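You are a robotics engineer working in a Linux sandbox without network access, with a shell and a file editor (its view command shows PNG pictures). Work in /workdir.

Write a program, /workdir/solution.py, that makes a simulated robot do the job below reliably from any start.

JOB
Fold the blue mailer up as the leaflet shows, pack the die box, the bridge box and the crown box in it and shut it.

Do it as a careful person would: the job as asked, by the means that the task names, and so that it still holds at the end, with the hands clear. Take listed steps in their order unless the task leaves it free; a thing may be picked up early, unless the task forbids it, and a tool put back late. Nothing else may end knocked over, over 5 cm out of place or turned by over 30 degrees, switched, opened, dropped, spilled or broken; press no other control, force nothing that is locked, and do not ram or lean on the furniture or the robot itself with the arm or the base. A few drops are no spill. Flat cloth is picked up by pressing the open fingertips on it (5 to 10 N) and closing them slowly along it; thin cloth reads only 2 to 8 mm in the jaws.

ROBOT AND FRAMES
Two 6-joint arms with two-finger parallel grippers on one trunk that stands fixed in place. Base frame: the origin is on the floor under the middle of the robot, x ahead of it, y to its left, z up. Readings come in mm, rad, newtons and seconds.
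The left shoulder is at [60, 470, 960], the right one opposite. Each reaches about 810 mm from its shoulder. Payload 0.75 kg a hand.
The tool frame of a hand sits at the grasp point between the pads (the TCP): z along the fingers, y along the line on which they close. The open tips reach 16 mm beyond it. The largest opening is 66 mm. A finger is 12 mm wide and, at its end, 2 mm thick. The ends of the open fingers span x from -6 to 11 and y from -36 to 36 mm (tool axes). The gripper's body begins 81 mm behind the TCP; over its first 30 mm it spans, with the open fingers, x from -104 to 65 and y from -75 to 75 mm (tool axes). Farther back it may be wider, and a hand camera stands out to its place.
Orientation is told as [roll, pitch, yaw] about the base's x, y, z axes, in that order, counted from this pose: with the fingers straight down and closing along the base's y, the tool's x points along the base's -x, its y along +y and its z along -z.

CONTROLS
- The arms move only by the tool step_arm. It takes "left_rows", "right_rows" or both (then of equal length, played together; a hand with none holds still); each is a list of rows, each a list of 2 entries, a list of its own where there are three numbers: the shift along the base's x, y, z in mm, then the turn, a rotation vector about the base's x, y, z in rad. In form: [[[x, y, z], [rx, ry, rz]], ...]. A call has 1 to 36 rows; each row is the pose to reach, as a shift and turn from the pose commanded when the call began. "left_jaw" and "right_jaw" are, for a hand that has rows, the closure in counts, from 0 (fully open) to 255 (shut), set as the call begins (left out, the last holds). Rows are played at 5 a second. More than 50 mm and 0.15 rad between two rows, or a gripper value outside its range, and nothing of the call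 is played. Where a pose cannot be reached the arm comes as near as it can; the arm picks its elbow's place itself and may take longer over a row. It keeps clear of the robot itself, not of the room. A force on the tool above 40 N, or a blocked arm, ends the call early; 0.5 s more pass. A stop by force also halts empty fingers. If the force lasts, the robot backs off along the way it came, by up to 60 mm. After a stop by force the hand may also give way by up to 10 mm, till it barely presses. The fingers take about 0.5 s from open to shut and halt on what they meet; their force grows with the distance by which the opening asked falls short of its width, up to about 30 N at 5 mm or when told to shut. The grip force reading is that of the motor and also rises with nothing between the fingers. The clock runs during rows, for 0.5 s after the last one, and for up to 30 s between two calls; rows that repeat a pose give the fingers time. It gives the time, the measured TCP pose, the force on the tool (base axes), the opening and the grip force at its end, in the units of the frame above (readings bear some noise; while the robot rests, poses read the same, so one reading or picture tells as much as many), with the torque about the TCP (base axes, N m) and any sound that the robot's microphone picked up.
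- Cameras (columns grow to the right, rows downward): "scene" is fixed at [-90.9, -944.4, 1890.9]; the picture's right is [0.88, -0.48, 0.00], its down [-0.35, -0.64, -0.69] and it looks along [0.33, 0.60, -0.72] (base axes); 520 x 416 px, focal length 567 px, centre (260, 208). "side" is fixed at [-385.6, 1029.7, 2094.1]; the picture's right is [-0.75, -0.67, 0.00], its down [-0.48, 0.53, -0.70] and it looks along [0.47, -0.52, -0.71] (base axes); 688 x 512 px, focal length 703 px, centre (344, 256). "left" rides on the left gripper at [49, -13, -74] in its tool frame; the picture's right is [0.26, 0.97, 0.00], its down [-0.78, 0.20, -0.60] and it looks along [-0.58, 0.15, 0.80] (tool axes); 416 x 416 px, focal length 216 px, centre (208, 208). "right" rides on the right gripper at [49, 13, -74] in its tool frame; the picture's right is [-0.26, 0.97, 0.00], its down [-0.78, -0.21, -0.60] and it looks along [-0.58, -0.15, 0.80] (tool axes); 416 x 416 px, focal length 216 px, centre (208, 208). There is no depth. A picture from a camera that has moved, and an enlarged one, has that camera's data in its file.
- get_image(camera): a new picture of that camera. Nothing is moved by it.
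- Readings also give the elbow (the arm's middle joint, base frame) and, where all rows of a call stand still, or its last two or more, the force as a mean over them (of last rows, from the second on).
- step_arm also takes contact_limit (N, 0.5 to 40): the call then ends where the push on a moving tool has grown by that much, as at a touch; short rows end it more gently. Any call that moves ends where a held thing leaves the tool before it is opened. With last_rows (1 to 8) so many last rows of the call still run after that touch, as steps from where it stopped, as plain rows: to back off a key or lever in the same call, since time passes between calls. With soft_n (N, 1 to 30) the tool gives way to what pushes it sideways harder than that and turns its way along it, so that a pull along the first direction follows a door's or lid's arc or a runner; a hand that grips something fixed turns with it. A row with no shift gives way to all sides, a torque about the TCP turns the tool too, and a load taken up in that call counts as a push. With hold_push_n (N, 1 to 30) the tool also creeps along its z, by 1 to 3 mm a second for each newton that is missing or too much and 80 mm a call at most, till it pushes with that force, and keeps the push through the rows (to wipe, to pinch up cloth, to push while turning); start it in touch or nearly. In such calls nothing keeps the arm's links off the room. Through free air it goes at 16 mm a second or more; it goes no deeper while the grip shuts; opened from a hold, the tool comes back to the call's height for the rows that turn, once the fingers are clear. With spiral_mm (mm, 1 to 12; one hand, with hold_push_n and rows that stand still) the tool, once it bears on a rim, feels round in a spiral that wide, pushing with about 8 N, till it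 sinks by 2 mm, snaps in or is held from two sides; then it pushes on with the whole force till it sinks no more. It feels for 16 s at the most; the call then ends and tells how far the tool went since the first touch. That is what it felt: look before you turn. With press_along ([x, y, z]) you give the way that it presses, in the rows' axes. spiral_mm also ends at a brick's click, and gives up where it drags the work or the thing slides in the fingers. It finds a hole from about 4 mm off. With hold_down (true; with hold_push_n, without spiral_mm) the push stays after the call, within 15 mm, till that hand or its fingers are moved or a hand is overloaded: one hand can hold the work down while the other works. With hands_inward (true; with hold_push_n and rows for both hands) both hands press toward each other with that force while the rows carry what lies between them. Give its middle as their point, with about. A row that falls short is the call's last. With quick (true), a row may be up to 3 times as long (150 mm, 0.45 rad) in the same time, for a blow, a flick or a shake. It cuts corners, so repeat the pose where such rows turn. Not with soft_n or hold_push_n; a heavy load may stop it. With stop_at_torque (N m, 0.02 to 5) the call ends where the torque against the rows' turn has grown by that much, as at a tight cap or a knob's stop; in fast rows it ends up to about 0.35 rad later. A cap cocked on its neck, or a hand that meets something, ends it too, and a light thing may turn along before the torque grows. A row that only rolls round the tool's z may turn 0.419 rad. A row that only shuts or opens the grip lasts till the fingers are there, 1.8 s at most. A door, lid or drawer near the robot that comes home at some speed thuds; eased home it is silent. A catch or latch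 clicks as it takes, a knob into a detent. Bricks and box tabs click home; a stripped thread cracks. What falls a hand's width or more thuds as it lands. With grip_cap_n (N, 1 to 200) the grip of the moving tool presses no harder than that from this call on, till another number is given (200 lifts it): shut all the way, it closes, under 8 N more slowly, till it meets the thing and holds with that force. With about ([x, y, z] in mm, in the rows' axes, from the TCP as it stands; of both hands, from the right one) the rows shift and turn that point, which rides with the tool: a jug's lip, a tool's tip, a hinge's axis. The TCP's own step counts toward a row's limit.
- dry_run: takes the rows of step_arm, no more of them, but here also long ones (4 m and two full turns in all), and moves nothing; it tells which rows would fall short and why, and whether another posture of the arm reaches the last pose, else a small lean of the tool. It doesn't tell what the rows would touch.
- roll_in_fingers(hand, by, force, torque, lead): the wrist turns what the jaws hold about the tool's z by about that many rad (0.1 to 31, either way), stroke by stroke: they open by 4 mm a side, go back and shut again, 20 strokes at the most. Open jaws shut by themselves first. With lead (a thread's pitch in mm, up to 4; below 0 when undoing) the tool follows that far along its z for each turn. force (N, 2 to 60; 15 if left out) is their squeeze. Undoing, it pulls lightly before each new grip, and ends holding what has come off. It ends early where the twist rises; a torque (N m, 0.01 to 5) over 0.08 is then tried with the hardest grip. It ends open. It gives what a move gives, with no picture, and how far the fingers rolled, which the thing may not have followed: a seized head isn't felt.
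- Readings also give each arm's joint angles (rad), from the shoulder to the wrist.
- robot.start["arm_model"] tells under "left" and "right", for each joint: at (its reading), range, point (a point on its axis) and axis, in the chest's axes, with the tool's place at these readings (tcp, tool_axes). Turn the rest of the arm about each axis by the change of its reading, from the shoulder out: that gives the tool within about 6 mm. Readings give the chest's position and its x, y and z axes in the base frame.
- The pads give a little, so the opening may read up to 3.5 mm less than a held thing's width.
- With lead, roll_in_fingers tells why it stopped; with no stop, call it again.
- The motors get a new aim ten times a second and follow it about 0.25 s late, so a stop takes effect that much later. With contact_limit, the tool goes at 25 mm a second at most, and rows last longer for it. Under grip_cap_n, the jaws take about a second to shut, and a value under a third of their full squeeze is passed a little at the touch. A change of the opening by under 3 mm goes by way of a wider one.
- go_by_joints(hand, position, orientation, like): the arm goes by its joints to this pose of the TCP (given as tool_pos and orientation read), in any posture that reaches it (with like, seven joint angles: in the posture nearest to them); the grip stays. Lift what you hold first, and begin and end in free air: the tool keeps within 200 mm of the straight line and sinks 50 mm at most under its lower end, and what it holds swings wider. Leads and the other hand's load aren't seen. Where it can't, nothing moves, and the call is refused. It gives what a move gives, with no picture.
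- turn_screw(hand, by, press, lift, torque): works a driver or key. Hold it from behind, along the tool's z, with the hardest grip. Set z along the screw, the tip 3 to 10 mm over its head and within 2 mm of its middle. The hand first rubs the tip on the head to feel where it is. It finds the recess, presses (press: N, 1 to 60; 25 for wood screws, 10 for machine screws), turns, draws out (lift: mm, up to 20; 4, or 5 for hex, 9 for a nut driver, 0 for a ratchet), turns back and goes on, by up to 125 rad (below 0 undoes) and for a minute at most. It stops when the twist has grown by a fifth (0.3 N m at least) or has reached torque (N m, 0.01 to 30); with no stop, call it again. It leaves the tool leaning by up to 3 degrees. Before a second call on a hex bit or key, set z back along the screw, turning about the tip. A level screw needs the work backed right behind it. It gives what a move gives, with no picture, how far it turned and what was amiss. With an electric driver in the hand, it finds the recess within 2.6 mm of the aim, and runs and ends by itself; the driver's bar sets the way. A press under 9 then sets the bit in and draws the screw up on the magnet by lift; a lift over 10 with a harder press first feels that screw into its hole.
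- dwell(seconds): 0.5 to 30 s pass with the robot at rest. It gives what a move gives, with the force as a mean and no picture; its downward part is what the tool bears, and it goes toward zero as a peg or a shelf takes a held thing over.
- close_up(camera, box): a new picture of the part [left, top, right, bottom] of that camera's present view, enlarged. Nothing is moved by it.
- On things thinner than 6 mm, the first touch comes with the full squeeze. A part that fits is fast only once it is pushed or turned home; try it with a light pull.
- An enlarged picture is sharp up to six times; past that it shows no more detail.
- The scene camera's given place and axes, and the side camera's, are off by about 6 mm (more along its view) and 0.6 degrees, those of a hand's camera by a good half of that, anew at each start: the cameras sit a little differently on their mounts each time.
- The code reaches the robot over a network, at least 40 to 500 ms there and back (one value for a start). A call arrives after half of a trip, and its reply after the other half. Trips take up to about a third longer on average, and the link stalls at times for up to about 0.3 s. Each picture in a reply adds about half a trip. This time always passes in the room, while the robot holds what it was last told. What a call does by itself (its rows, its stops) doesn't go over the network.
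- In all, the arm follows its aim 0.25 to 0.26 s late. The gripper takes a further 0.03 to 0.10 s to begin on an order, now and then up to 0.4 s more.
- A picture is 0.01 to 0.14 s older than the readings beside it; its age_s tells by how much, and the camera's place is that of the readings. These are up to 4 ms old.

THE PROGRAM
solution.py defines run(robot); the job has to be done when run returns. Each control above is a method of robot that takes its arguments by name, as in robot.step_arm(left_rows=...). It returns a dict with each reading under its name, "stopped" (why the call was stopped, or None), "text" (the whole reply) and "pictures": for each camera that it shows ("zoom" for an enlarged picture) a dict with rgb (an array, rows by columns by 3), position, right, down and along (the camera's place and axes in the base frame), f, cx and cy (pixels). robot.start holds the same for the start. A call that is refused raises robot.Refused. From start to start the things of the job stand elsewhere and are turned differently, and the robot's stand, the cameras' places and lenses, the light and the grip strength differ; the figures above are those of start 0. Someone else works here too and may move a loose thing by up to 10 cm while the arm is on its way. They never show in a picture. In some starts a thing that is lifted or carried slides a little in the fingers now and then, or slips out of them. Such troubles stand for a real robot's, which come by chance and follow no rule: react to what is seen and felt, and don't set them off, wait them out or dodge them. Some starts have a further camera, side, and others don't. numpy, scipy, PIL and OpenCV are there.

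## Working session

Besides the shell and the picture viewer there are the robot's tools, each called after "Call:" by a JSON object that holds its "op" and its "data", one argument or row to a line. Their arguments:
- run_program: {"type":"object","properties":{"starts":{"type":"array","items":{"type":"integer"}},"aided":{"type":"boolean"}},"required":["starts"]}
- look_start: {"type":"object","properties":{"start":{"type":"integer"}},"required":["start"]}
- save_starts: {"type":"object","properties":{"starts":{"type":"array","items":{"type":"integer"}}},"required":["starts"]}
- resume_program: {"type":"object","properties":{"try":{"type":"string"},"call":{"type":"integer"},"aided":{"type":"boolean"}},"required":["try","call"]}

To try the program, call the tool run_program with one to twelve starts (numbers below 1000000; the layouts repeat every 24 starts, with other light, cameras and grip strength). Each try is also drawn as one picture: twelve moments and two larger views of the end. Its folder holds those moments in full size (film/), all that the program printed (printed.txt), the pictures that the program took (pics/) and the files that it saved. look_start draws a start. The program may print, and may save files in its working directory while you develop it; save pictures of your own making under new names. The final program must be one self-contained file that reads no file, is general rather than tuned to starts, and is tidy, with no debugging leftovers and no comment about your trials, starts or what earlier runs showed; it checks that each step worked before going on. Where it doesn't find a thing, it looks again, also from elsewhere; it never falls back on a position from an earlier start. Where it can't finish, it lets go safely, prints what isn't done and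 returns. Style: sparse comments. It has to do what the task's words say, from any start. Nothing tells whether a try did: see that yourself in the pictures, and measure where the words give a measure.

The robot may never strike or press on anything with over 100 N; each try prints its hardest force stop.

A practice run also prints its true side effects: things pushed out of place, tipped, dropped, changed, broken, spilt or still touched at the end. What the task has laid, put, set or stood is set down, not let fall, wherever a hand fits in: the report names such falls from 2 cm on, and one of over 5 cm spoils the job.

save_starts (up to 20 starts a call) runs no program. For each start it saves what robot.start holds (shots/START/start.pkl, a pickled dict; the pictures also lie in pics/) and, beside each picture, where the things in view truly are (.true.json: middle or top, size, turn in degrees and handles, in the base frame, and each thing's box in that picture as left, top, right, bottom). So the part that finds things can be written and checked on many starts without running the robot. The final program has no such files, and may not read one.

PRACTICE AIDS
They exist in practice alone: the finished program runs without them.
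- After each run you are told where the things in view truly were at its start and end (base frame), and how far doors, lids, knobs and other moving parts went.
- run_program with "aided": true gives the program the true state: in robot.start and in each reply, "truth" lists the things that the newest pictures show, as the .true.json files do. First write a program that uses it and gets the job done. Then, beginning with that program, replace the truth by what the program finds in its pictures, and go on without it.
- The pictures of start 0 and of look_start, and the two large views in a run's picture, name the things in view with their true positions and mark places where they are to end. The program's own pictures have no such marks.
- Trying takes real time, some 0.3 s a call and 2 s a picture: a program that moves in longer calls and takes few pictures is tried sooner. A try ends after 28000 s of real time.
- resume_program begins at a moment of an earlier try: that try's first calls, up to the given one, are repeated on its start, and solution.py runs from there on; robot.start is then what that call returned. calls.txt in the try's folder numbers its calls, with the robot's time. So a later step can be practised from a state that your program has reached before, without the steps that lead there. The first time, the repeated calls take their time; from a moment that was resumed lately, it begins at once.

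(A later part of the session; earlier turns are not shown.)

```bash
cd /workdir; ls; wc -l src/*.py; cat src/task.py
```

```text
a.txt
b.txt
boxscores.pkl
cal16.pkl
cal22.pkl
cal4.pkl
dbg.py
dev.py
ed.py
ed1.py
ed2.py
ed3.py
f1.py
f2.py
f3.py
f4.py
f5.py
f6.py
feas.py
feas2.py
final.py
final_check.py
final_run120.py
final_try.py
fing.pkl
fmap.py
fr.sh
geo1.py
job_before_flip_cleanup.py
job_ctx16.py
job_hug.py
layouts.pkl
layouts.png
lg.py
locks.py
m.png
m1.txt
m2.txt
mk.py
mock.py
mock0.txt
mock1.txt
mock10.txt
mock11.txt
mock12.txt
mock13.txt
mock14.txt
mock15.txt
mock16.txt
mock17.txt
mock18.txt
mock19.txt
mock2.txt
mock20.txt
mock21.txt
mock22.txt
mock23.txt
mock3.txt
mock4.txt
mock5.txt
mock6.txt
mock7.txt
mock8.txt
mock9.txt
mockall.py
mont.py
o.png
o1.txt
pics
rect.py
runs
shots
solution.py
src
src_ctx18
src_ctx19
src_ctx20
src_ctx22
start0
t1.py
t10.py
t11.py
t12.py
t13.py
t14.py
t15.py
t16.py
t17.py
t18.py
t19.py
t2.py
t20.py
t21.py
t3.py
t30.py
t31.py
t32.py
t33.py
t34.py
t35.py
t36.py
t37.py
t38.py
t39.py
t4.py
t40.py
t41.py
t42.py
t43.py
t44.py
t45.py
t46.py
t47.py
t48.py
t49.py
t5.py
t50.py
t6.py
t7.py
t8.py
t9.py
top.py
   271 src/arm.py
   204 src/board.py
    91 src/boxes.py
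    79 src/calib.py
    20 src/e1.py
    33 src/e10.py
    16 src/e11.py
    26 src/e12.py
    12 src/e13.py
     8 src/e14.py
    10 src/e15.py
    15 src/e16.py
    18 src/e17.py
    13 src/e18.py
    29 src/e19.py
    27 src/e2.py
     6 src/e20.py
    35 src/e21.py
    29 src/e22.py
    35 src/e23.py
    23 src/e24.py
    27 src/e25.py
    42 src/e26.py
    27 src/e27.py
    23 src/e28.py
    14 src/e29.py
    17 src/e3.py
    15 src/e30.py
    25 src/e31.py
    17 src/e32.py
    14 src/e33.py
    26 src/e34.py
    17 src/e35.py
    15 src/e36.py
    21 src/e37.py
    12 src/e38.py
    15 src/e39.py
    32 src/e4.py
    11 src/e40.py
    19 src/e41.py
    13 src/e42.py
    15 src/e43.py
    15 src/e44.py
     7 src/e45.py
    14 src/e46.py
    19 src/e47.py
     7 src/e48.py
    10 src/e49.py
    28 src/e5.py
    13 src/e50.py
     7 src/e51.py
    14 src/e52.py
    21 src/e53.py
    16 src/e54.py
    21 src/e6.py
    11 src/e7.py
    29 src/e8.py
     9 src/e9.py
   120 src/eyes.py
    48 src/head.py
   792 src/job.py
   701 src/job_ctx14.py
   158 src/model.py
   164 src/pack.py
   268 src/task.py
   259 src/vision.py
   157 src/x_dev.py
    75 src/x_lib.py
  4400 total
# ---------------------------------------------------------------- the job
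BRACES = (0, -20), (0, -60), (0, -110), (0, -195), (-40, -210)
NUDGES = np.array([(0, 0, 0), (7, 0, 0), (-9, 0, 0), (0, -12, 0), (0, 12, 0), (0, 0, 0.07), (0, 0, -0.07)])


class Job(Mover):
    def __init__(self, robot):
        super().__init__(robot)
        self.tries, self.cramped, self.station = collections.Counter(), False, None

    def survey(self):
        """Finds the boxes, their board and the table's bounds."""
        centre, seen = np.array([480, -110, TABLE]), []
        for views in self.sights(centre):
            seen += views
            for name in set(BOXES) - set(self.blocks):
                self.notice(name, views, centre, 330)
            if len(self.blocks) == len(BOXES) and len(seen) > len(self.trusted):
                break
        else:
            raise Trouble('the boxes were not all found')
        middle = np.mean([block.p for block in self.blocks.values()], 0)
        self.notice('board', seen, middle, 40) or self.find('board', middle, 60)
        self.lay_out(*table_edges(seen, self.mailer)[::2])

    def lay_out(self, near, right):
        """Chooses where the mailer is to lie (x, y, yaw) for each part of the work."""
        self.near, self.right_edge, self.home = near, right, self.blocks['board']
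        print('   bounds', near, right)
        x = np.clip(near + 100, 362, 382)
        self.places = {'flat': (411, 150, 0.14), 'sides': (x, 120 - 0.25 * (x - 368), 0.09),
                       'right lock': (360, 100, 0.09), 'packing': (366, 53, 0.15), 'lid': (362, 130, 0.08)}

    @property
    def place(self):
        return self.places[self.station] + NUDGES[self.tries[self.station] % len(NUDGES)]

    def astray(self, shift, twist):
        x, y, yaw = self.place
        return np.linalg.norm(self.mailer.p[:2] - [x, y]) > shift or abs(self.mailer.yaw - yaw) > np.radians(twist)

    def achieved(self, part, seen):
        if seen:
            self.done.add(part)
        return part in self.done

    def lies_low(self, name, step):
        """Whether a panel is still too flat for a finger to get under its edge."""
        return self.mailer[name] < (16 if self.tries[step] < 3 else 11)

    def locked(self, s):
        return self.clicks >= 2 or self.mailer['outer', s] > 80

    def fastened(self, part, s):
        """Whether a side has been pressed home: its tabs have clicked, or it has stood three presses."""
        if part not in self.done and self.locked(s) and self.presses >= (1 if self.clicks >= 2 else 3):
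            self.done.add(part)
            self.fast.update(zip(side_parts(s), (89.5, 85, 95, 89.5, 89.5)))
            self.clicks = self.presses = 0
        return part in self.done

    def clearing(self):
        """Each stage gives its next step, as a name, an action and its arguments, or nothing once it is done."""
        (x, y, yaw), board = self.places['sides'], self.blocks['board']
        gap = clearance(Mailer(*self.places['flat']), Mailer(x - 6, y - 8, yaw))

        def awkward(z, yaw):
            return np.maximum(0, 14 - gap(rim(z, yaw)).min(-1)) + self.remote(z, yaw, 125) / 2

        def fault(z, yaw):
            return 3 * awkward(z, yaw) + 0.1 * self.displaced(z, yaw) + 0.5 * self.stranded(z, yaw)

        name = 'push the board aside'
        if not self.achieved(name, awkward(*board.spot) < 6 or self.tries[name] == 8):
            return name, self.push_board, self.left, fault

    def tidying(self):
        if 'board moved' in self.done and self.displaced(*self.blocks['board'].spot) > 14:
            return 'push the board back', self.push_board, self.left, lambda z, yaw: 2 * self.displaced(z, yaw)

    def creasing(self):
        m, arm, self.station = self.mailer, self.left, 'flat'
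        if m['back'] > 15:
            return
        flat = max(abs(m['front_ear', s]) for s in (1, -1)) < 20
        if self.lies_low(HANDLE, 'raise the left back ear'):
            return 'raise the left back ear', self.flip, arm, HANDLE, [(84, 137.3)]
        if m[HANDLE] < 79:
            return 'fold the left back ear', self.sweep, arm, HANDLE, 84, 137.3, BRACES, 176
        if m['front_ear', -1] > -45 and self.astray(20, 7):
            return 'bring the blank into place', self.shift, arm, *self.place
        if m['inner', 1] < 29 and m['front'] < 11:
            return 'raise the left inner wall', self.flip, arm, ('inner', 1), [(0, 223.2)]
        if self.lies_low('front', 'raise the front wall'):
            return 'raise the front wall', self.flip, arm, 'front', [(-121.5, v) for v in (25, -25, -50)]
        if m['front'] < 61 and flat:
            return 'fold the front wall', self.sweep, arm, 'front', -121.5, -60, [(40, -120), (40, -140), (30, -175)], 149, 2.2
        if m['front_ear', 1] < 66:
            return 'fold the left front ear', self.twist_ear, arm, 1, 160, [(10, -195)]
        if m['front_ear', -1] > -45:
            return 'prop the front wall on its right ear', self.twist_ear, arm, -1, -135, [(40, -200)]
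        self.station = 'sides'
        if self.astray(10, 4):
            return 'move the blank between the hands', self.shift, arm, *self.place
        return 'fold the back wall', self.raise_back, arm

    def closing(self, arm, s):
        side = arm.name
        if not self.locked(s):
            return f'lock the {side} side', self.lock, arm, s
        return f'press the {side} side home', self.seat, arm, s

    def left_side(self):
        m, arm, self.station = self.mailer, self.left, 'sides'
        if self.fastened('left side', 1):
            return
        if not self.locked(1):
            if not self.holder and self.astray(18, 7):
                return 'move the blank between the hands', self.shift, arm, *self.place
            if self.holder is not self.right:
                return 'take the back wall into the right hand', self.take_back, self.right
            if m['outer', 1] < 33:
                return 'fold the left outer wall', self.hook, arm, 1
            if m['back'] < 80:
                return 'stand the back wall up', self.lean_back, self.right, 87
            if m['top', 1] < 30:
                return 'fold the left wall top', self.crimp, arm, 1
        return self.closing(arm, 1)

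    def held_by(self, arm):
        """The step that gets the front wall into this hand, or frees both hands."""
        if self.holder and self.holder is not arm:
            return 'let go of the mailer', self.release, self.holder, *self.place
        if arm and not self.holder:
            if self.astray(22, 9):
                return f'bring the mailer into place for the {self.station}', self.shift, self.left, *self.place
            return f'steady the mailer from the {arm.name}', self.steady, arm, *self.place

    def right_side(self):
        m, arm = self.mailer, self.right
        if self.fastened('right side', -1):
            return self.fast.update(front=84, back=84)
        if 'right side folded' in self.done:
            self.station = 'right lock'
        if step := self.held_by(self.left):
            return step
        if not self.locked(-1):
            for ear in ('back_ear', 'front_ear'):
                if m[ear, -1] < 75:
                    return f"fold the right {ear.replace('_', ' ')}", self.push_round, arm, (ear, -1)
            if m['top', -1] < 24 or m['outer', -1] + m['top', -1] < 56:
                return 'fold the right side', self.overturn, arm, -1
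            self.done.add('right side folded')
            self.station = 'right lock'
            if self.astray(9, 5) and self.tries['draw the mailer to the right hand'] < 2:
                return 'draw the mailer to the right hand', self.bring, self.left, *self.place
        return self.closing(arm, -1)

    def packing(self):
        self.station, gap = 'packing', clearance(self.mailer)

        def fault(z, yaw):
            return 2 * self.remote(z, yaw, 70) + np.maximum(0, 85 - gap(rim(z, yaw)).min(-1)) + 0.05 * self.displaced(z, yaw)

        for name in BOXES:
            if not self.achieved(name, name in self.blocks and self.inside(self.blocks[name].p)):
                if step := self.held_by(None):
                    return step
                if self.astray(18, 8):
                    return 'bring the mailer to the boxes', self.shift, self.left, *self.place
                if self.hard_to_take(name) and self.tries['bring the boxes within reach'] < 5:
                    return 'bring the boxes within reach', self.push_board, self.left, fault
                return f'pack the {name}', self.pack, self.right, name

    def shutting(self):
        m, self.station = self.mailer, 'lid'
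        for name in BOXES:
            self.blocks.pop(name, None)
        if self.achieved('lid', 'lid pressed' in self.done and m['lid'] + m['back'] > 174):
            return
        if m['lid'] > 78:
            return 'press the lid home', self.press_lid, self.left
        if m['lid'] > 22:
            return self.held_by(None) or ('open the lid again', self.reopen, self.left)
        if m['tuck'] < 30:
            return self.held_by(self.left) or ('fold the tuck flap', self.fold_tuck, self.right)
        for arm in self.right, self.left:
            if m['wing', arm.side] < 82:
                return self.held_by(self.other(arm)) or (f'fold the {arm.name} wing', self.push_round, arm, ('wing', arm.side))
        if step := self.held_by(None):
            return step
        if self.astray(25, 10) and self.tries['bring the mailer back into place'] < 2:
            return 'bring the mailer back into place', self.shift, self.left, *self.place
        return 'shut the lid', self.shut, self.left

    def next_step(self):
        for stage in self.clearing, self.creasing, self.left_side, self.right_side, self.packing, self.shutting, self.tidying:
            if step := stage():
                if self.cramped:
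                    return f'make room to {step[0]}', self.bring if self.holder else self.shift, self.holder or self.left, *self.place
                return step

    def advance(self, name, action, arm, *arguments):
        """Does a step and looks at what came of it."""
        self.tries[name] += 1
        slides = action in (self.shift, self.bring)
        if self.tries[name] > (14 if slides or action in (self.release, self.push_board) else 8):
            raise Trouble(f'could not {name}')
        print(name)
        self.touched, self.cramped = [], False
        before, holder = self.mailer.copy(), self.holder
        hold = holder and (*holder.aim, holder.force)
        try:
            moved, shift = action(arm, *arguments), 6
            spread = 0.1 if self.guesses and action != self.shut else 0.22
        except Trouble as trouble:
            print(f'could not {name}: {trouble}')
            self.cramped = isinstance(trouble, NoWay) and not slides and self.mailer[HANDLE] > 50
            self.tries[self.station] += isinstance(trouble, NoWay) and (slides or not self.astray(7, 3))
            for hand in self.arms:
                with contextlib.suppress(Trouble):
                    if hand is not self.holder or hand.width < 0.7:
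                        self.get_clear(hand)
                    elif hand is holder and isinstance(trouble, Stopped):
                        self.move({hand: [hold]}, speed=40)
            bent = [crease for crease in NAMES if abs(self.mailer[crease] - before[crease]) > 8]
            self.guesses = [{}, {crease: before[crease] for crease in bent}] if bent else []
            moved, shift, spread = {crease: self.mailer[crease] for crease in {*self.touched, *bent}}, 12, 0.4
        if moved is not None:
            self.look(self.other(self.holder) if self.holder else arm, moved, shift, spread)

    def prepare(self):
        self.find_blank()
        self.calibrate()
        self.park(*self.arms)
        self.calibrate_fixed()
        self.survey()
        self.look(self.left)

    def work(self):
        while step := self.next_step():
            self.advance(*step)
        self.done.add('board')

    def finish(self):
        """Lets go, takes the hands away and tells what is left undone."""
        for arm in self.arms:
            with contextlib.suppress(Trouble):
                self.get_clear(arm)
            with contextlib.suppress(Trouble):
                self.travel(arm, *self.parking(arm), OPEN)
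        parts = {'left side': 'locking the left side', 'right side': 'locking the right side',
                 **{name: f'packing the {name}' for name in BOXES}, 'lid': 'shutting the lid'}
        if 'board moved' in self.done:
            parts['board'] = 'putting the board back'
        left = [words for part, words in parts.items() if part not in self.done]
        print('not done: ' + ', '.join(left) if left else 'the mailer is folded, packed and shut')


def run(robot):
    job = Job(robot)
    try:
        job.prepare()
        job.work()
    except Trouble as trouble:
        print(f'giving up: {trouble}')
    finally:
        job.finish()
```

```bash
cd /workdir; cat src/boxes.py; cat src/pack.py
```

```text
# ---------------------------------------------------------------- the other things
# name: size, the patch that marks its top, and how that stands out, from the logarithms of red, green and blue
KINDS = {
    'die box': ((50, 62, 20), (49, 61), lambda r, g, b: np.minimum(np.minimum(r, g), b) / 0.25),
    'bridge box': ((56, 38, 18), (46, 27.5), lambda r, g, b: (b - r) / 0.3),
    'crown box': ((40, 40, 18), (32, 29), lambda r, g, b: (np.maximum(r, b) - g) / 0.14),
    'board': ((85, 240, 5), (85, 240), lambda r, g, b: (b - 2 * r) / 0.15),
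}
BOXES = list(KINDS)[:3]


class Block:
    """A box or the board; p is the middle of its underside."""

    def __init__(self, name, p, yaw):
        self.name, self.size, self.p, self.yaw = name, np.array(KINDS[name][0], float), np.array(p, float), yaw
        self.R, self.spot = turn(yaw * UP), (np.array(complex(*p[:2])), np.array(yaw))
        a, b = (np.linspace(-half, half, 2 + int(half / 4.5)) for half in self.size[:2] / 2)
        self.top = self.p + np.stack(np.broadcast_arrays(a[:, None], b, self.size[2]), -1).reshape(-1, 3) @ self.R.T
        self.outlines = [self.top[[0, len(b) - 1, -1, -len(b)]]]

    def gap(self, points):
        """How far, seen from above, the nearest of these points is; below zero if it lies inside."""
        off = np.abs((points - self.p) @ self.R[:, :2]) - self.size[:2] / 2
        return (np.linalg.norm(np.maximum(off, 0), axis=1) + np.minimum(off.max(1), 0)).min()


def from_above(view, centre, half, step):
    """The view laid on the level plane through centre, as logarithms of its colours, and where it shows nothing."""
    offsets = np.arange(-half, half + 1) * step
    px, c = view.project(centre + np.stack(np.broadcast_arrays(offsets[:, None], offsets, 0), -1))
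    px = np.clip(px, -5, 2000)
    hidden = ~view.within(px) | (c[..., 2] < 30) | (view.sample(view.dark, px) > 0.5)
    return np.log(view.sample(view.rgb, px).astype(np.float32) + 8), hidden


def match(name, view, centre, radius, step, yaws):
    """The likeliest place of a block round centre, and the share of its outline that was seen there."""
    size, patch, contrast = KINDS[name]
    a, b = np.array(patch) / 2 / step
    half, span = int(radius / step + np.hypot(a, b) + 6), max(1, round((4 if name == 'board' else 1.7) / step))
    colours, hidden = from_above(view, centre + size[2] * UP, half, step)
    image = cv2.GaussianBlur(contrast(*colours.transpose(2, 0, 1)), (0, 0), 0.6)
    image[hidden & (colours.max(2) < np.median(colours.max(2)) - 0.5)] = np.nan
    near = np.hypot(*np.mgrid[-half:half + 1, -half:half + 1]) * step <= radius

    def shifted(values, rows, columns):
        return cv2.warpAffine(values, np.float32([[1, 0, -columns], [0, 1, -rows]]), values.shape)

    best = -1, None
    for yaw in yaws:
        spun = cv2.warpAffine(image, cv2.getRotationMatrix2D((half, half), -np.degrees(yaw), 1), image.shape)
        down, across = (np.nan_to_num(np.tanh(np.roll(spun, -span, k) - np.roll(spun, span, k))) for k in (0, 1))
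        down, across = cv2.blur(down, (int(1.7 * b) | 1, 1)), cv2.blur(across, (1, int(1.7 * a) | 1))
        sides = np.array([shifted(down, -a, 0), -shifted(down, a, 0), shifted(across, 0, -b), -shifted(across, 0, b)])
        score = (sides.sum(0) + sides.min(0)) / 5 * near
        at = np.unravel_index(score.argmax(), score.shape)
        if score[at] > best[0]:
            best = score[at], Block(name, centre + turn(yaw * UP) @ np.r_[(np.array(at) - half) * step, 0], yaw)
    return best


def spot(name, views, centre, radius):
    """Searches the views for a block that stands level with centre."""
    step, found = 3.5 if name == 'board' else 1.7, [(0, None)]
    for view in views:
        _, rough = match(name, view, centre, radius, step, np.radians(np.arange(0, 180, 4 if name == 'board' else 7.5)))
        found.append(match(name, view, rough.p, 3 * step, step / 3, rough.yaw + np.radians(np.arange(-5, 5.1, 0.7))))
    score, block = max(found, key=lambda entry: entry[0])
    return block if score > (0.55 if name == 'board' else 0.72) else None


def table_edges(views, blank):
    """The bounds of the bare table: x toward the robot, x behind the blank, y to the right."""
    centre, half, step = np.array([450, 50, TABLE]), 110, 4
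    x, y = centre[:2, None] + np.arange(-half, half + 1) * step
    beside = cdist(np.stack(np.broadcast_arrays(x[:, None], y), -1).reshape(-1, 2), blank.cloud()[::3, :2]).min(1)
    beside = beside.reshape(len(x), len(y))
    votes = 0
    for view in views:
        colours, hidden = from_above(view, centre, half, step)
        looks = np.stack([colours[..., 0] - colours[..., 2], colours[..., 1]], -1)
        sample = ~hidden & (beside > 15) & (beside < 60) & (x[:, None] > blank.p[0])
        if sample.sum() > 150:
            warmth, light = (looks - np.median(looks[sample], 0)).transpose(2, 0, 1)
            votes = votes + np.where((np.abs(warmth) < 0.09) & (light > -0.35), 1, -1) * (~hidden & (beside > 12))
    along = votes[:, np.abs(y - 150) < 270].sum(1)
    near = x[np.cumsum(along[x < blank.p[0]]).argmin()]
    far = x[np.cumsum(votes[:, np.abs(y - 170) < 90].sum(1) * (x > blank.p[0])).argmax()]
    right = y[np.cumsum(votes[(x > near + 10) & (x < near + 420)].sum(0)[y < 0]).argmin()]
    return near - 8, max(far, blank.cloud()[:, 0].max()), right
# ---------------------------------------------------------------- packing
# Staggered, so that the fingers round one box miss the others, and clear of where the wings and the tuck flap go.
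SEATS = {'die box': (19, 33), 'bridge box': (-26, -30), 'crown box': (24, -28)}


class Packer(Folder):
    def inside(self, p):
        u, v, _ = np.abs(self.mailer.local(p))
        return u < HALF_U and v < HALF_V

    def floor(self, name, p):
        """The point under p on which this block would stand."""
        board = self.blocks.get('board')
        if name == 'board':
            height = 0
        elif self.inside(p):
            height = CARD
        else:
            height = KINDS['board'][0][2] * (not board or board.gap(p[None]) < 0)
        return np.r_[p[:2], TABLE + height]

    def notice(self, name, views, near, radius):
        block = spot(name, views, self.floor(name, near), radius)
        if block and block.p[2] != self.floor(name, block.p)[2]:
            block = spot(name, views, self.floor(name, block.p), 12) or block
        if block:
            before = self.blocks.get(name, block).yaw
            alike = np.pi / 2 if block.size[0] == block.size[1] else np.pi
            self.blocks[name] = Block(name, block.p, before + (block.yaw - before + alike / 2) % alike - alike / 2)
            self.spotted(self.blocks[name])
            return self.blocks[name]

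    def sights(self, centre):
        """Pictures of a part of the table: from the fixed cameras, then from the right hand, from place after place."""
        yield [self.fixed_view(name, centre, 260) for name in self.trusted]
        arm = self.right
        for turned, (x, y) in itertools.product((0, 45), ((0, 0), (100, 0), (-100, 0), (0, 110), (0, -110))):
            target = centre + [x, y, 0]
            pose = self.viewpoint(arm, pointing(bearing(target - arm.shoulder) + turned, 80), target, 300, PAST_FINGERS)
            if not self.hindrance(arm, [pose], OPEN, margin=20):
                self.travel(arm, *pose, OPEN)
                yield [self.hand_view(arm)]

    def find(self, name, near, radius=330):
        for views in self.sights(near):
            if self.notice(name, views, near, radius):
                return self.blocks[name]
        raise Trouble(f'the {name} was not found')

    def grasp_pose(self, box, spin, lean, tilt=0):
        """Fingers on both sides of the box's first dimension; they lean along its sides, and tilt across them."""
        heading = np.degrees(box.yaw) + 90 + spin
        R = turn(np.radians(tilt) * np.array([cos(heading), sin(heading), 0])) @ pointing(heading, 90 - lean)
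        return box.p + (4 + abs(sin(tilt)) * 22) * UP + sole(R), R

    def seat_pose(self, box, grasp, lean, tilt):
        """The hand's pose that sets the box down in its place, and by how many degrees the box then slants.

        The hand leans away from the lid, and tilts away from the nearer side."""
        m, (u, v) = self.mailer, SEATS[box.name]
        R = turn(np.radians(tilt) * np.sign(v) * m.R[:, 0]) @ pointing(np.degrees(m.yaw) + 180, 90 + lean)
        p0, R0 = self.grasp_pose(box, *grasp[:2])
        axes = R @ R0.T @ box.R
        foot = m.at(u, v, CARD / 2) + np.abs(axes[2, :2]) @ box.size[:2] / 2 * UP
        return foot + R @ R0.T @ (p0 - box.p), R, np.degrees(np.arccos(min(1, axes[2, 2])))

    def grasps(self, arm, box):
        """The grasps within reach, each with its rank. A box that is taken a little askew turns in the jaws."""
        spins = (0, 90, 180, 270) if box.size[0] == box.size[1] else (0, 180)
        for spin, skew, lean in itertools.product(spins, (0, 12, -12), range(-36, 41, 4)):
            for tilt in (0, 4, -4, 8, -8):
                p, R = self.grasp_pose(box, spin + skew, lean, tilt)
                if arm.room([(p, R), (p - 50 * R[:, 2], R), (p + 30 * UP, R)]) > 0.02:
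                    yield 1.5 * abs(tilt) + 0.15 * abs(lean) + abs(skew) + arm.swing(R), (spin + skew, lean, tilt)
                    break

    def handling(self, arm, box):
        """The clear grasp and the clear way to set the box down that slant it least."""
        @functools.cache
        def can_take(grasp):
            p, R = self.grasp_pose(box, *grasp)
            way = [(p, R), self.over(arm, p, R, 45), *self.shaft(arm, p - 50 * R[:, 2], R)]
            return not self.hindrance(arm, way, OPEN, [box.name, 'board'], True, 2)

        def can_set(grasp, seat, margin):
            p, R, _ = self.seat_pose(box, grasp, *seat)
            return not self.hindrance(arm, [(p + k * UP, R) for k in (0, 35, 75)], box.size[0] + 7, BOXES, True, margin)

        grasps = list(self.grasps(arm, box))
        for margin in 3.5, 1.5:
            seats = [seat for seat in itertools.product(range(0, 33, 4), (3, 8, 12, 15)) if can_set((0, -seat[0]), seat, margin)]
            pairs = [(rank + self.seat_pose(box, grasp, *seat)[2], grasp, seat) for rank, grasp in grasps for seat in seats]
            for _, grasp, seat in sorted(pairs):
                if can_take(grasp) and can_set(grasp, seat, margin - 1):
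                    return grasp, seat
        raise NoWay(f'the {box.name} is out of reach')

    def pick(self, arm, name):
        box, seen = self.blocks[name], True
        for _ in range(5):
            grasp, seat = self.handling(arm, box)
            p, R = self.grasp_pose(box, *grasp)
            self.travel(arm, p - 50 * R[:, 2], R, OPEN, 50)
            self.settle(arm, within=2)
            aimed, searched, seen = box, not seen, self.notice(name, [self.hand_view(arm)], box.p, 130)
            if searched and not seen:
                break
            box = seen or self.find(name, box.p)
            if seen and np.abs(box.top - aimed.top).max() < 12:
                break
        else:
            raise Trouble(f'the {name} kept moving')
        p, R = self.grasp_pose(box, *grasp)
        print('   grasp', grasp, 'seat', seat, 'slant', round(self.seat_pose(box, grasp, *seat)[2]))
        self.move({arm: [(p - 26 * R[:, 2], R)]}, speed=70)
        self.settle(arm)
        self.move({arm: [(p, R)]}, speed=50)
        self.grip(arm, 0)
        self.glimpse('gripped', arm)
        if abs(arm.width - box.size[0]) > 5.5:
            self.grip(arm, OPEN)
            raise Trouble(f'the grasp missed the {name}')
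        del self.blocks[name]
        arm.load = (np.vstack([box.top, box.top - box.size[2] * UP]) - p) @ R
        return box, grasp, seat

    def stow(self, arm, box, grasp, seat):
        """Carries the held box round the front of the lid and lowers it into its place."""
        self.move({arm: [self.over(arm, *arm.aim, 45)]}, speed=70)
        p, R, _ = self.seat_pose(box, grasp, *seat)
        self.travel(arm, self.mailer.at(-35, -180, p[2] - TABLE + 45), R, arm.width, 45)
        self.travel(arm, p + 84 * UP, R, arm.width, p[2] - TABLE + 75)
        self.look(None, shift=4)
        aimed, (p, R, _) = p, self.seat_pose(box, grasp, *seat)
        if np.linalg.norm(p - aimed) > 15:
            raise Trouble('the mailer has moved')
        self.move({arm: [(p + 78 * UP, R), (p + 55 * UP, R)]}, speed=70)
        self.settle(arm, within=1.5)
        self.move({arm: [(p + 8 * UP, R), (p - UP, R, -2 * UP)]}, speed=45)
        self.glimpse('set', arm)

    def pack(self, arm, name):
        """Puts a box into the mailer, or back where it stood, and looks where it has got to."""
        if name not in self.blocks:
            self.find(name, self.mailer.at(0, -150, 0))
        self.stand_back(self.other(arm))
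        box, grasp, seat = self.pick(arm, name)
        moved = None
        try:
            self.stow(arm, box, grasp, seat)
        except Trouble as trouble:
            print(f'the {name} was not packed: {trouble}')
            moved = {}
            if arm.width > box.size[0] - 6 and arm.p[2] > TABLE + 35:
                self.travel(arm, *self.grasp_pose(box, *grasp), arm.width, 45)
        finally:
            arm.load = None
        self.grip(arm, box.size[0] + 7)
        p, R = arm.aim
        self.move({arm: [(p + 6 * UP, R), self.over(arm, p, R, 88)]}, speed=70)
        self.grip(arm, OPEN)
        if not self.notice(name, [self.hand_view(arm)], p, 70):
            self.find(name, p)
        return moved
```

```bash
cd /workdir; cat src/board.py; cat runs/120_start1200/printed.txt; ls runs/120_start1200 runs/120_start1200/pics | head -100
```

```text
# ---------------------------------------------------------------- the board
# Places on the table are complex numbers here.
def flat(p):
    return p[..., 0] + 1j * p[..., 1]


def level(z):
    return np.array([z.real, z.imag, 0])


def _pushes(spread=95.0):
    """How the board goes before a fingertip that sticks to its edge, in its own axes and for ever longer ways.

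    Gives the point touched, the edge's inward normal, the fingertip's way, and the board's shift and turn."""
    edges = [(normal * (1j * offset - depth), normal, normal * np.exp(1j * np.radians(slant)))
             for axis, depth, offsets in ((1, 42.5, range(-100, 101, 20)), (1j, 120, (-24, 0, 24)))
             for normal in (axis, -axis) for offset in offsets for slant in range(-36, 37, 12)]
    point, normal, way = np.array(edges).T
    shift, spin, steps = 0, 0, []
    for length in range(2, 121, 2):
        lever = point * np.exp(1j * spin)
        rate = (lever.conj() * way).imag / (spread ** 2 + abs(lever) ** 2)
        drift = way - 1j * lever * rate
        sticks = abs(np.angle(drift * (normal * np.exp(1j * spin)).conj())) < np.radians(22)
        shift, spin = shift + np.where(sticks, 2 * drift, 1e4), spin + 2 * rate
        if length % 10 == 0:
            steps.append((point, normal, way * length, shift, spin))
    point, normal, way, shift, spin = np.transpose(steps, (1, 2, 0))[:, abs(steps[0][3]) < 1e3]
    return point, normal, way, shift, spin.real


POINT, NORMAL, WAY, SHIFT, SPIN = _pushes()
RIM = np.r_[[x + 1j * y for x in (-42.5, 42.5) for y in np.linspace(-120, 120, 11)], 120j, -120j]


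def clearance(*things):
    """A function that tells how far places are from these things, seen from above; below zero inside them."""
    free = np.ones((500, 500), np.uint8)
    for thing in things:
        for outline in thing.outlines:
            cv2.fillConvexPoly(free, np.round(outline[:, :2] / 2 + [0, 250]).astype(np.int32), 0)
    outside, inside = (cv2.distanceTransform(mask, cv2.DIST_L2, 5).clip(max=500) for mask in (free, 1 - free))
    distance = 2 * (outside - inside)
    return lambda z: distance[np.clip(z.imag / 2 + 250.5, 0, 499).astype(int), np.clip(z.real / 2 + 0.5, 0, 499).astype(int)]


def rim(z, yaw):
    return z[..., None] + np.exp(1j * yaw)[..., None] * RIM


class Mover(Packer):
    def __init__(self, robot):
        super().__init__(robot)
        self.slippery = set()

    def inland(self, z):
        """How far places are from the table's near and right edges."""
        return np.minimum(z.real - self.near, z.imag - self.right_edge)

    def can_touch(self, z, reach, may_lean=lambda lean: True):
        """Whether a hand gets to these places; far out it leans, by so much at the height of a box's top."""
        reached = False
        for arm in self.arms:
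            back = flat(arm.shoulder) - z
            lean = np.interp(abs(back), (585, 640, 710), (2, 7, 19)) * back / abs(back)
            reached = reached | (abs(back) < reach) & may_lean(lean)
        return reached & (self.inland(z) > 15)

    def routes(self, fault):
        """The first pushes of those series of up to three that best mend this fault of the board's place, best first."""
        board, gap, beside = self.blocks['board'], clearance(self.mailer), clearance(*self.riders())

        def box_gap(lean):
            return beside(flat(board.p) + np.exp(1j * board.yaw) * (POINT + lean / axes)) - 0.4 * abs(lean)

        def room(z, yaw):
            edge = rim(z, yaw)
            leaflet = np.maximum(682 - edge.real, np.minimum(-35 - edge.imag, 770 - edge.real))
            return np.min([np.minimum(gap(edge) - 6, leaflet).min(-1), self.inland(z) - 36, 632 - z.real], 0)

        z, yaw, first, (spent, doubt) = np.array([flat(board.p)]), np.array([board.yaw]), None, np.zeros((2, 1))
        least, found = min(0, room(z, yaw)[0]), []
        for spare in 3, 7, 7:
            z, yaw, reach = z[:, None, None], yaw[:, None, None], 712 - doubt[:, None, None]
            axes = np.exp(1j * yaw)
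            touch, z, yaw = z + axes * POINT, z + axes * SHIFT, yaw + SPIN
            good = self.can_touch(touch, reach, lambda lean: box_gap(lean) > spare) & self.can_touch(touch + axes * WAY, reach)
            good &= gap(touch) > 22
            good[good] = room(z[good], yaw[good]) >= least
            before, *push = np.nonzero(good := np.logical_and.accumulate(good, -1))
            z, yaw = z[good], yaw[good]
            first = np.column_stack(push) if first is None else first[before]
            spent = spent[before] + 5 + abs(WAY[tuple(push)]) / 30 + 8 * abs(SPIN[tuple(push)])
            doubt = np.hypot(doubt[before], 7 + abs(WAY[tuple(push)]) / 4)
            overhang = np.maximum(0, -self.inland(rim(z, yaw))).mean(-1)
            cost = spent + overhang + fault(z, yaw)
            order = np.argsort(cost)
            found += [(cost[k], tuple(first[k])) for k in order[:400]]
            cells = np.round(np.column_stack([z.real / 20, z.imag / 20, yaw / 0.15])[order])
            kept = order[np.sort(np.unique(cells, axis=0, return_index=True)[1])[:200]]
            z, yaw, first, spent, doubt = z[kept], yaw[kept], first[kept], spent[kept], doubt[kept]
        return list(dict.fromkeys(push for _, push in sorted(found)))

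    def pusher(self, push):
        """An arm and the poses of its shut hand for this push: before the edge, at it, and at the end."""
        board = self.blocks['board']
        point, normal, way = (board.R @ level(z[push]) for z in (POINT, NORMAL, WAY))
        choices = (0.04, 0.005), range(85, 40, -5), self.arms[::-1], (0, 20, -20), (0, 45, -45, 90, -90)
        for room, dip, arm, aside, roll in itertools.product(*choices):
            R = pointing(bearing(board.p + point + way / 2 - arm.shoulder) + aside, dip, roll)
            p = board.p + point + sole(R) + 0.5 * UP
            if (arm.name, POINT[push]) in self.slippery or arm.room([(p, R), (p + way, R)]) < room:
                continue
            while finger_gap(board.top, p, R, 0) < 0.5:
                p = p - normal
            poses = [(p - 9 * normal, R), (p, R), (p + way, R)]
            if not (self.hindrance(arm, poses[:2], 0, ['board'], alone=True, margin=2)
                    or any(self.hindrance(arm, self.shaft(arm, *pose), 0, list(self.blocks), True, 7) for pose in poses[::2])):
                return arm, poses

    def push_board(self, _, fault):
        """Slides the board, with what stands on it, by one push."""
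        for push in self.routes(fault)[:150]:
            if found := self.pusher(push):
                break
        else:
            raise Trouble('the board cannot be pushed')
        arm, ((before, R), (touch, _), (end, _)) = found
        board, force = self.blocks['board'], 1.5 * unit(end - touch)
        self.travel(self.other(arm), *self.parking(self.other(arm)), OPEN)
        self.travel(arm, before + 9 * UP, R, 0, 50)
        self.settle(arm)
        self.move({arm: [(before, R, -UP)]}, speed=30)
        self.done.add('board moved')
        for k in sorted({0, *range(push[1], 0, -3)}):
            p = touch + abs(WAY[push[0], k]) * unit(force)
            self.move({arm: [(p, R, force - UP)]}, speed=45)
            self.settle(arm, within=4)
            self.glimpse('push', arm)
            if self.riders() and arm.p[2] - p[2] > 4.2:
                print('the fingertip has ridden up onto the board')
                self.slippery.add((arm.name, POINT[push]))
                break
        push = push[0], k
        self.move({arm: [(arm.p - 6 * force + 4 * UP, R), self.over(arm, p - 10 * force, R, 70)]}, speed=70)
        self.travel(arm, *self.parking(arm), OPEN)
        print('   push', arm.name, POINT[push], np.round(WAY[push]), 'from', board.p[:2], np.degrees(board.yaw).round(), 'expect', (board.p + board.R @ level(SHIFT[push]))[:2], np.degrees(board.yaw + SPIN[push]).round())
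        self.note_board(board.p, board.R @ level(SHIFT[push]), SPIN[push])
        self.follow_board(35 + abs(WAY[push]) / 2)
        return {}

    def riders(self):
        return [box for name, box in self.blocks.items() if name in BOXES and self.blocks['board'].gap(box.p[None]) < 0]

    def note_board(self, pivot, shift, spin):
        for block in self.riders() + [self.blocks['board']]:
            self.blocks[block.name] = Block(block.name, pivot + shift + turn(spin * UP) @ (block.p - pivot), block.yaw + spin)

    def follow_board(self, radius):
        """Finds the board by the boxes on it, if it can: over the table's edge its outline is lost against the floor."""
        riders, seen = self.riders(), {}
        if len(riders) < 2:
            return self.find('board', self.blocks['board'].p, radius)
        for k, views in enumerate(self.sights(self.blocks['board'].p)):
            seen.update({box: found for box in riders if (found := spot(box.name, views, box.p, radius))})
            if k and len(seen) > 1:
                old, new = (flat(np.array([box.p for box in boxes])) for boxes in (seen, seen.values()))
                spin = np.angle(((new - new.mean()) * (old - old.mean()).conj()).sum())
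                self.note_board(level(old.mean()), level(new.mean() - old.mean()), spin)
                self.spotted(self.blocks['board'])
                return self.blocks['board']
        raise Trouble('the boxes on the board were not found')

    def displaced(self, z, yaw):
        """By how much the board is farther from where it was found than it should end."""
        return np.maximum(0, abs(z - flat(self.home.p)) - 18) + np.maximum(0, np.degrees(abs(yaw - self.home.yaw)) - 10)

    def stranded(self, z, yaw):
        """How far the board would have to be pushed back by edges that no hand gets to."""
        off, total = (flat(self.home.p) - z) * np.exp(-1j * yaw), 0
        for way, depth in (off.real, 46), (1j * off.imag, 124):
            normal = np.exp(1j * (yaw + np.angle(way)))
            total = total + np.maximum(0, abs(way) - 20) * ~self.can_touch(z - depth * normal, 694)
        return total

    def hard_to_take(self, name):
        """Whether this box stands on the board where the right hand has hardly a good grasp of it."""
        if (box := self.blocks.get(name)) not in self.riders():
            return False
        try:
            grasp, seat = self.handling(self.right, box)
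        except NoWay:
            return True
        straight = sum(spin % 90 == 0 for _, (spin, *_) in self.grasps(self.right, box))
        return straight < 3 or self.seat_pose(box, grasp, *seat)[2] > 28

    def remote(self, z, yaw, lean):
        """How far the boxes on the board are beyond the reach of the right wrist, which may stand beside them by lean."""
        board, total = self.blocks['board'], 0
        for box in self.riders():
            away = (z - flat(self.right.shoulder)) * np.exp(-1j * yaw) + flat((box.p - board.p) @ board.R)
            wrist = np.hypot(np.maximum(0, abs(away.real) - 15), np.maximum(0, abs(away.imag) - lean))
            total = total + np.maximum(0, wrist - 585)
        return total
push the board aside
push the board aside
raise the left back ear
fold the left back ear
bring the blank into place
raise the left inner wall
raise the left inner wall
raise the front wall
fold the front wall
bring the blank into place
fold the left front ear
prop the front wall on its right ear
move the blank between the hands
fold the back wall
take the back wall into the right hand
fold the left outer wall
stand the back wall up
fold the left wall top
lock the left side
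press the left side home
let go of the mailer
steady the mailer from the left
fold the right back ear
fold the right front ear
fold the right side
draw the mailer to the right hand
lock the right side
press the right side home
let go of the mailer
pack the die box
could not pack the die box: the die box is out of reach
make room to pack the die box
pack the die box
could not pack the die box: the die box is out of reach
make room to pack the die box
pack the die box
could not pack the die box: the die box is out of reach
make room to pack the die box
pack the die box
could not pack the die box: the die box is out of reach
make room to bring the mailer to the boxes
pack the die box
could not pack the die box: the die box is out of reach
make room to pack the die box
pack the die box
could not pack the die box: the die box is out of reach
make room to pack the die box
pack the die box
could not pack the die box: the die box is out of reach
make room to pack the die box
pack the die box
could not pack the die box: the die box is out of reach
make room to pack the die box
giving up: could not pack the die box
not done: packing the die box, packing the bridge box, packing the crown box, shutting the lid, putting the board back
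runs/120_start1200:
calls.txt
film
film.png
pics
printed.txt
solution.py

runs/120_start1200/pics:
000_left.json
000_left.png
000_right.json
000_right.png
000_scene.json
000_scene.png
000_side.json
000_side.png
004_scene.json
004_scene.png
005_side.json
005_side.png
006_left.json
006_left.png
009_left.json
009_left.png
010_right.json
010_right.png
012_left.json
012_left.png
013_right.json
013_right.png
016_left.json
016_left.png
017_right.json
017_right.png
020_left.json
020_left.png
021_right.json
021_right.png
024_left.json
024_left.png
025_right.json
025_right.png
028_zoom.json
028_zoom.png
029_zoom.json
029_zoom.png
030_zoom.json
030_zoom.png
031_zoom.json
031_zoom.png
034_right.json
034_right.png
035_zoom.json
035_zoom.png
036_zoom.json
036_zoom.png
038_right.json
038_right.png
041_zoom.json
041_zoom.png
042_zoom.json
042_zoom.png
043_left.json
043_left.png
070_zoom.json
070_zoom.png
071_zoom.json
071_zoom.png
074_right.json
074_right.png
076_zoom.json
076_zoom.png
077_zoom.json
077_zoom.png
078_left.json
078_left.png
103_zoom.json
103_zoom.png
104_zoom.json
104_zoom.png
106_right.json
106_right.png
109_zoom.json
109_zoom.png
110_zoom.json
110_zoom.png
111_left.json
111_left.png
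127_zoom.json
127_zoom.png
128_zoom.json
128_zoom.png
129_left.json
129_left.png
146_zoom.json
146_zoom.png
147_zoom.json
147_zoom.png
148_left.json
```

```bash
cd /workdir; cat src/eyes.py; sed -n 1,70p src/vision.py; cat f4.py; ls shots | head -40
```

```text
# ---------------------------------------------------------------- looking
GAZE, PAST_FINGERS = unit([-0.4, 0, 0.92]), unit([-0.17, 0, 1])
EYE = np.array([46.0, 0, -90])


def bearing(vector):
    return np.degrees(np.arctan2(vector[1], vector[0]))


class Watcher(Body):
    """The robot with its cameras and what it knows of the mailer."""

    def __init__(self, robot):
        super().__init__(robot)
        self.fixed = {name: View(picture) for name, picture in robot.start['pictures'].items()
                      if name in ('scene', 'side')}
        self.trusted = set()
        self.mailer = Mailer(380, 200, 0)

    def hand_view(self, arm):
        picture = self.call('get_image', camera=arm.name)['pictures'][arm.name]
        view = View(picture)
        view.place = arm.camera(picture)
        p, R = arm.tool(arm.q + arm.offset)
        cp, cR = mounted(view.place, arm.mount)
        view.p, view.R = p + R @ cp, R @ cR
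        view.cov = np.diag([0.7] * 3 + [0.003] * 3) ** 2
        view.cover(self.left.balls() + self.right.balls())
        return view

    def fixed_view(self, name, centre=None, radius=None):
        """A fixed camera's picture, whole or enlarged round a point."""
        known = self.fixed[name]
        if centre is None:
            view = View(self.call('get_image', camera=name)['pictures'][name])
        else:
            px, c = known.project(centre)
            size = np.array([known.width, known.height])
            half = min(radius * known.f / c[2] / known.height, 0.5) * size
            px = np.clip(px, half, size - half)
            box = [int(k) for k in (*(px - half), *(px + half))]
            view = View(self.call('close_up', camera=name, box=box)['pictures']['zoom'])
        view.p, view.R = known.p.copy(), known.R.copy()
        view.cov = np.diag([1.0] * 3 + [0.0005] * 3) ** 2
        view.cover(self.left.balls() + self.right.balls())
        return view

    def viewpoint(self, arm, R, target, distance, gaze=GAZE):
        """A pose with these axes from which the hand's camera sees the target, drawn back till it is in reach."""
        p = target - R @ (EYE + gaze * distance)
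        while arm.joints(p, R)[2] < 0.55:
            p = p + 10 * unit(arm.shoulder + [150, 0, -50] - p)
        return p, R

    def park(self, *arms):
        self.move({arm: [self.parking(arm)] for arm in arms}, jaws={arm: OPEN for arm in arms})

    def parking(self, arm):
        return np.array([350, 70 + 480 * arm.side, 930.0]), pointing(-70 * arm.side)

    def find_blank(self):
        for arm in self.arms:
            with contextlib.suppress(Trouble):
                self.jump(arm, *self.parking(arm))
        self.park(*self.arms)
        for y in (None, 400, 250):
            if y:
                self.move({self.left: [((300, y, 1020), pointing(-40))]})
            for views in ([self.fixed_view(name) for name in self.fixed], [self.hand_view(self.left)]):
                self.mailer, score = locate(self.mailer, views, np.radians(np.arange(-180, 180, 6)))
                if score > 0.45:
                    return
        raise Trouble('the blank was not found')

    def align(self, view, shift, twist):
        """Corrects a poorly known camera by the flat blank; tells whether enough of that was seen."""
        m = self.mailer
        seen, _ = locate(m, [view], m.yaw + np.radians([-8, -4, 0, 4, 8]))
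        if np.linalg.norm(seen.p - m.p) < 130:
            spin = turn([0, 0, m.yaw - seen.yaw])
            view.p, view.R = m.p + spin @ (view.p - seen.p), spin @ view.R
        view.cov = np.diag([shift] * 3 + [twist] * 3) ** 2
        fit(m, [view], unsure(), reaches=(25, 20, 15, 12, 8, 5, 3, 2, 1.5, 1.5))
        return view.found.sum() > max(100, 0.45 * view.expected.sum())

    def calibrate(self):
        """Pictures of the flat blank from several poses tell where hands and cameras truly are."""
        poses = {self.left: [(-70, 90, 0), (-90, 55, -100), (-110, 75, 0), (-30, 70, 60), (0, 90, 0)],
                 self.right: [(70, 90, 0), (70, 58, 100), (90, 75, 20), (60, 60, -80), (40, 85, 0)]}
        for attempt in range(3):
            shots, views = [], {arm: [] for arm in self.arms}
            for k in range(5):
                self.move({arm: [self.viewpoint(arm, pointing(*poses[arm][k]),
                                                self.mailer.p + [40, 90 * arm.side, 0], 250 + 30 * attempt)]
                           for arm in self.arms}, rest=1)
                for arm in self.arms:
                    view = self.hand_view(arm)
                    views[arm].append(view)
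                    if self.align(view, 25, 0.06):
                        shots.append((arm, arm.q, view.place, view))
            fingers = {}
            for arm in self.arms:
                fingers[arm], arm.mount = finger_errors(views[arm], views[arm][0].place)
            misfit = adjust(self.arms, self.mailer, shots, fingers) if shots else []
            good = [shot[0] for shot, error in zip(shots, misfit) if error < 2]
            print('   calibration misfit', np.round(misfit, 1))
            if min(good.count(arm) for arm in self.arms) >= 4:
                break
            self.find_blank()
        else:
            raise Trouble('the arms could not be calibrated')

    def calibrate_fixed(self):
        for name, known in self.fixed.items():
            view = self.fixed_view(name, self.mailer.at(70, 0, 0), 270)
            if self.align(view, 20, 0.02):
                known.p, known.R = view.p, view.R
                self.trusted.add(name)




# ---------------------------------------------------------------- seeing the mailer
class View:
    """A picture, its camera's pose, and how unsure that pose is (6 x 6: shift, turn)."""

    def __init__(self, picture):
        self.rgb = np.asarray(picture['rgb'])
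        self.f, self.cx, self.cy = picture['f'], picture['cx'], picture['cy']
        self.p = np.array(picture['position'], float)
        axes = np.column_stack([picture['right'], picture['down'], picture['along']])
        self.R = Rotation.from_matrix(axes).as_matrix()
        self.cov = np.diag([6.0] * 3 + [0.01] * 3) ** 2
        self.height, self.width = self.rgb.shape[:2]
        r, g, b = cv2.GaussianBlur(self.rgb.astype(np.float32), (0, 0), 0.7).transpose(2, 0, 1)
        plain = (b < 1.1 * r) & (b > 0.6 * r) & (g > 45)
        ratio = np.median(b[plain] / r[plain]) if plain.sum() > 500 else 0.85
        self.blue = b - ratio * r
        self.tint = self.blue / (b + 8) * np.clip((b - 1.02 * g) / (0.12 * b + 1), 0, 1)
        self.dim = g < 0.75 * np.percentile(g, 85)
        self.cover([])

    def cover(self, balls):
        """Marks what the arms may hide; they are given as groups of balls: centres and radius."""
        mask = np.zeros(self.tint.shape, np.uint8)
        for centres, radius in balls:
            px, c = self.project(centres)
            for centre, depth in zip(px[c[:, 2] > 15], c[c[:, 2] > 15, 2]):
                cv2.circle(mask, centre.astype(int).tolist(), int(radius * self.f / depth), 1, -1)
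        self.dark = (mask & (self.tint < 0.2) & self.dim).astype(np.float32)
        self.votes = np.where(self.tint > 0.25, 1, self.dark - 1)[::2, ::2]

    def project(self, X):
        c = (X - self.p) @ self.R
        depth = np.maximum(c[..., 2], 1e-3)
        return np.stack([self.cx + self.f * c[..., 0] / depth, self.cy + self.f * c[..., 1] / depth], -1), c

    def within(self, px, border=2):
        return ((px[..., 0] > border) & (px[..., 0] < self.width - border)
                & (px[..., 1] > border) & (px[..., 1] < self.height - border))

    def sample(self, image, px):
        px = (px - 0.5).astype(np.float32)
        shape = px.shape[:-1]
        px = px.reshape(shape[0], -1, 2)
        out = cv2.remap(image, px, None, cv2.INTER_LINEAR, borderMode=cv2.BORDER_REPLICATE)
        return out.reshape(shape + image.shape[2:])


def cast(frames, eye, X, own):
    """For sight lines to the points X: is another panel in front of them, is one behind."""
    Rs, ps = frames
    front = np.zeros(len(X), bool)
    behind = np.zeros(len(X), bool)
    length = np.linalg.norm(X - eye, axis=1)
    for i in range(len(NAMES)):
        e = (eye - ps[i]) @ Rs[i]
        d = (X - eye) @ Rs[i]
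        t = (np.sign(e[2]) * CARD / 2 - e[2]) / np.where(np.abs(d[:, 2]) < 1e-6, 1e-6, d[:, 2])
        uv = e[:2] + d[:, :2] * t[:, None]
        gap = (t - 1) * length
        other = (own != i) & (t > 0)
        front |= other & (gap < -1.0) & _inside(i, uv, 1.0)
        behind |= other & (gap > 1.0) & _inside(i, uv, 1.5)
    return front, behind


def edges_in_view(mailer, view, frames=None):
    """The edge samples that this view should show: panel, place, pixel, outward normal, card behind."""
    Rs, ps = frames = frames or mailer.frames()
import sys, itertools, collections
src_=open('mock.py').read().replace("G['run'](robot)\n","").replace("G['run'](robot)","")
exec(src_)
import base64,zlib
def load(p): robot.__init__(); return G['X'].__new__(G['X']).restore(robot,base64.b64encode(zlib.compress(open(p,'rb').read())))
UP=G['UP']
if __name__=='__main__': exec(sys.stdin.read())
0
1
10
11
12
13
14
15
16
17
18
19
2
20
21
22
23
3
4
5
6
7
8
9
```

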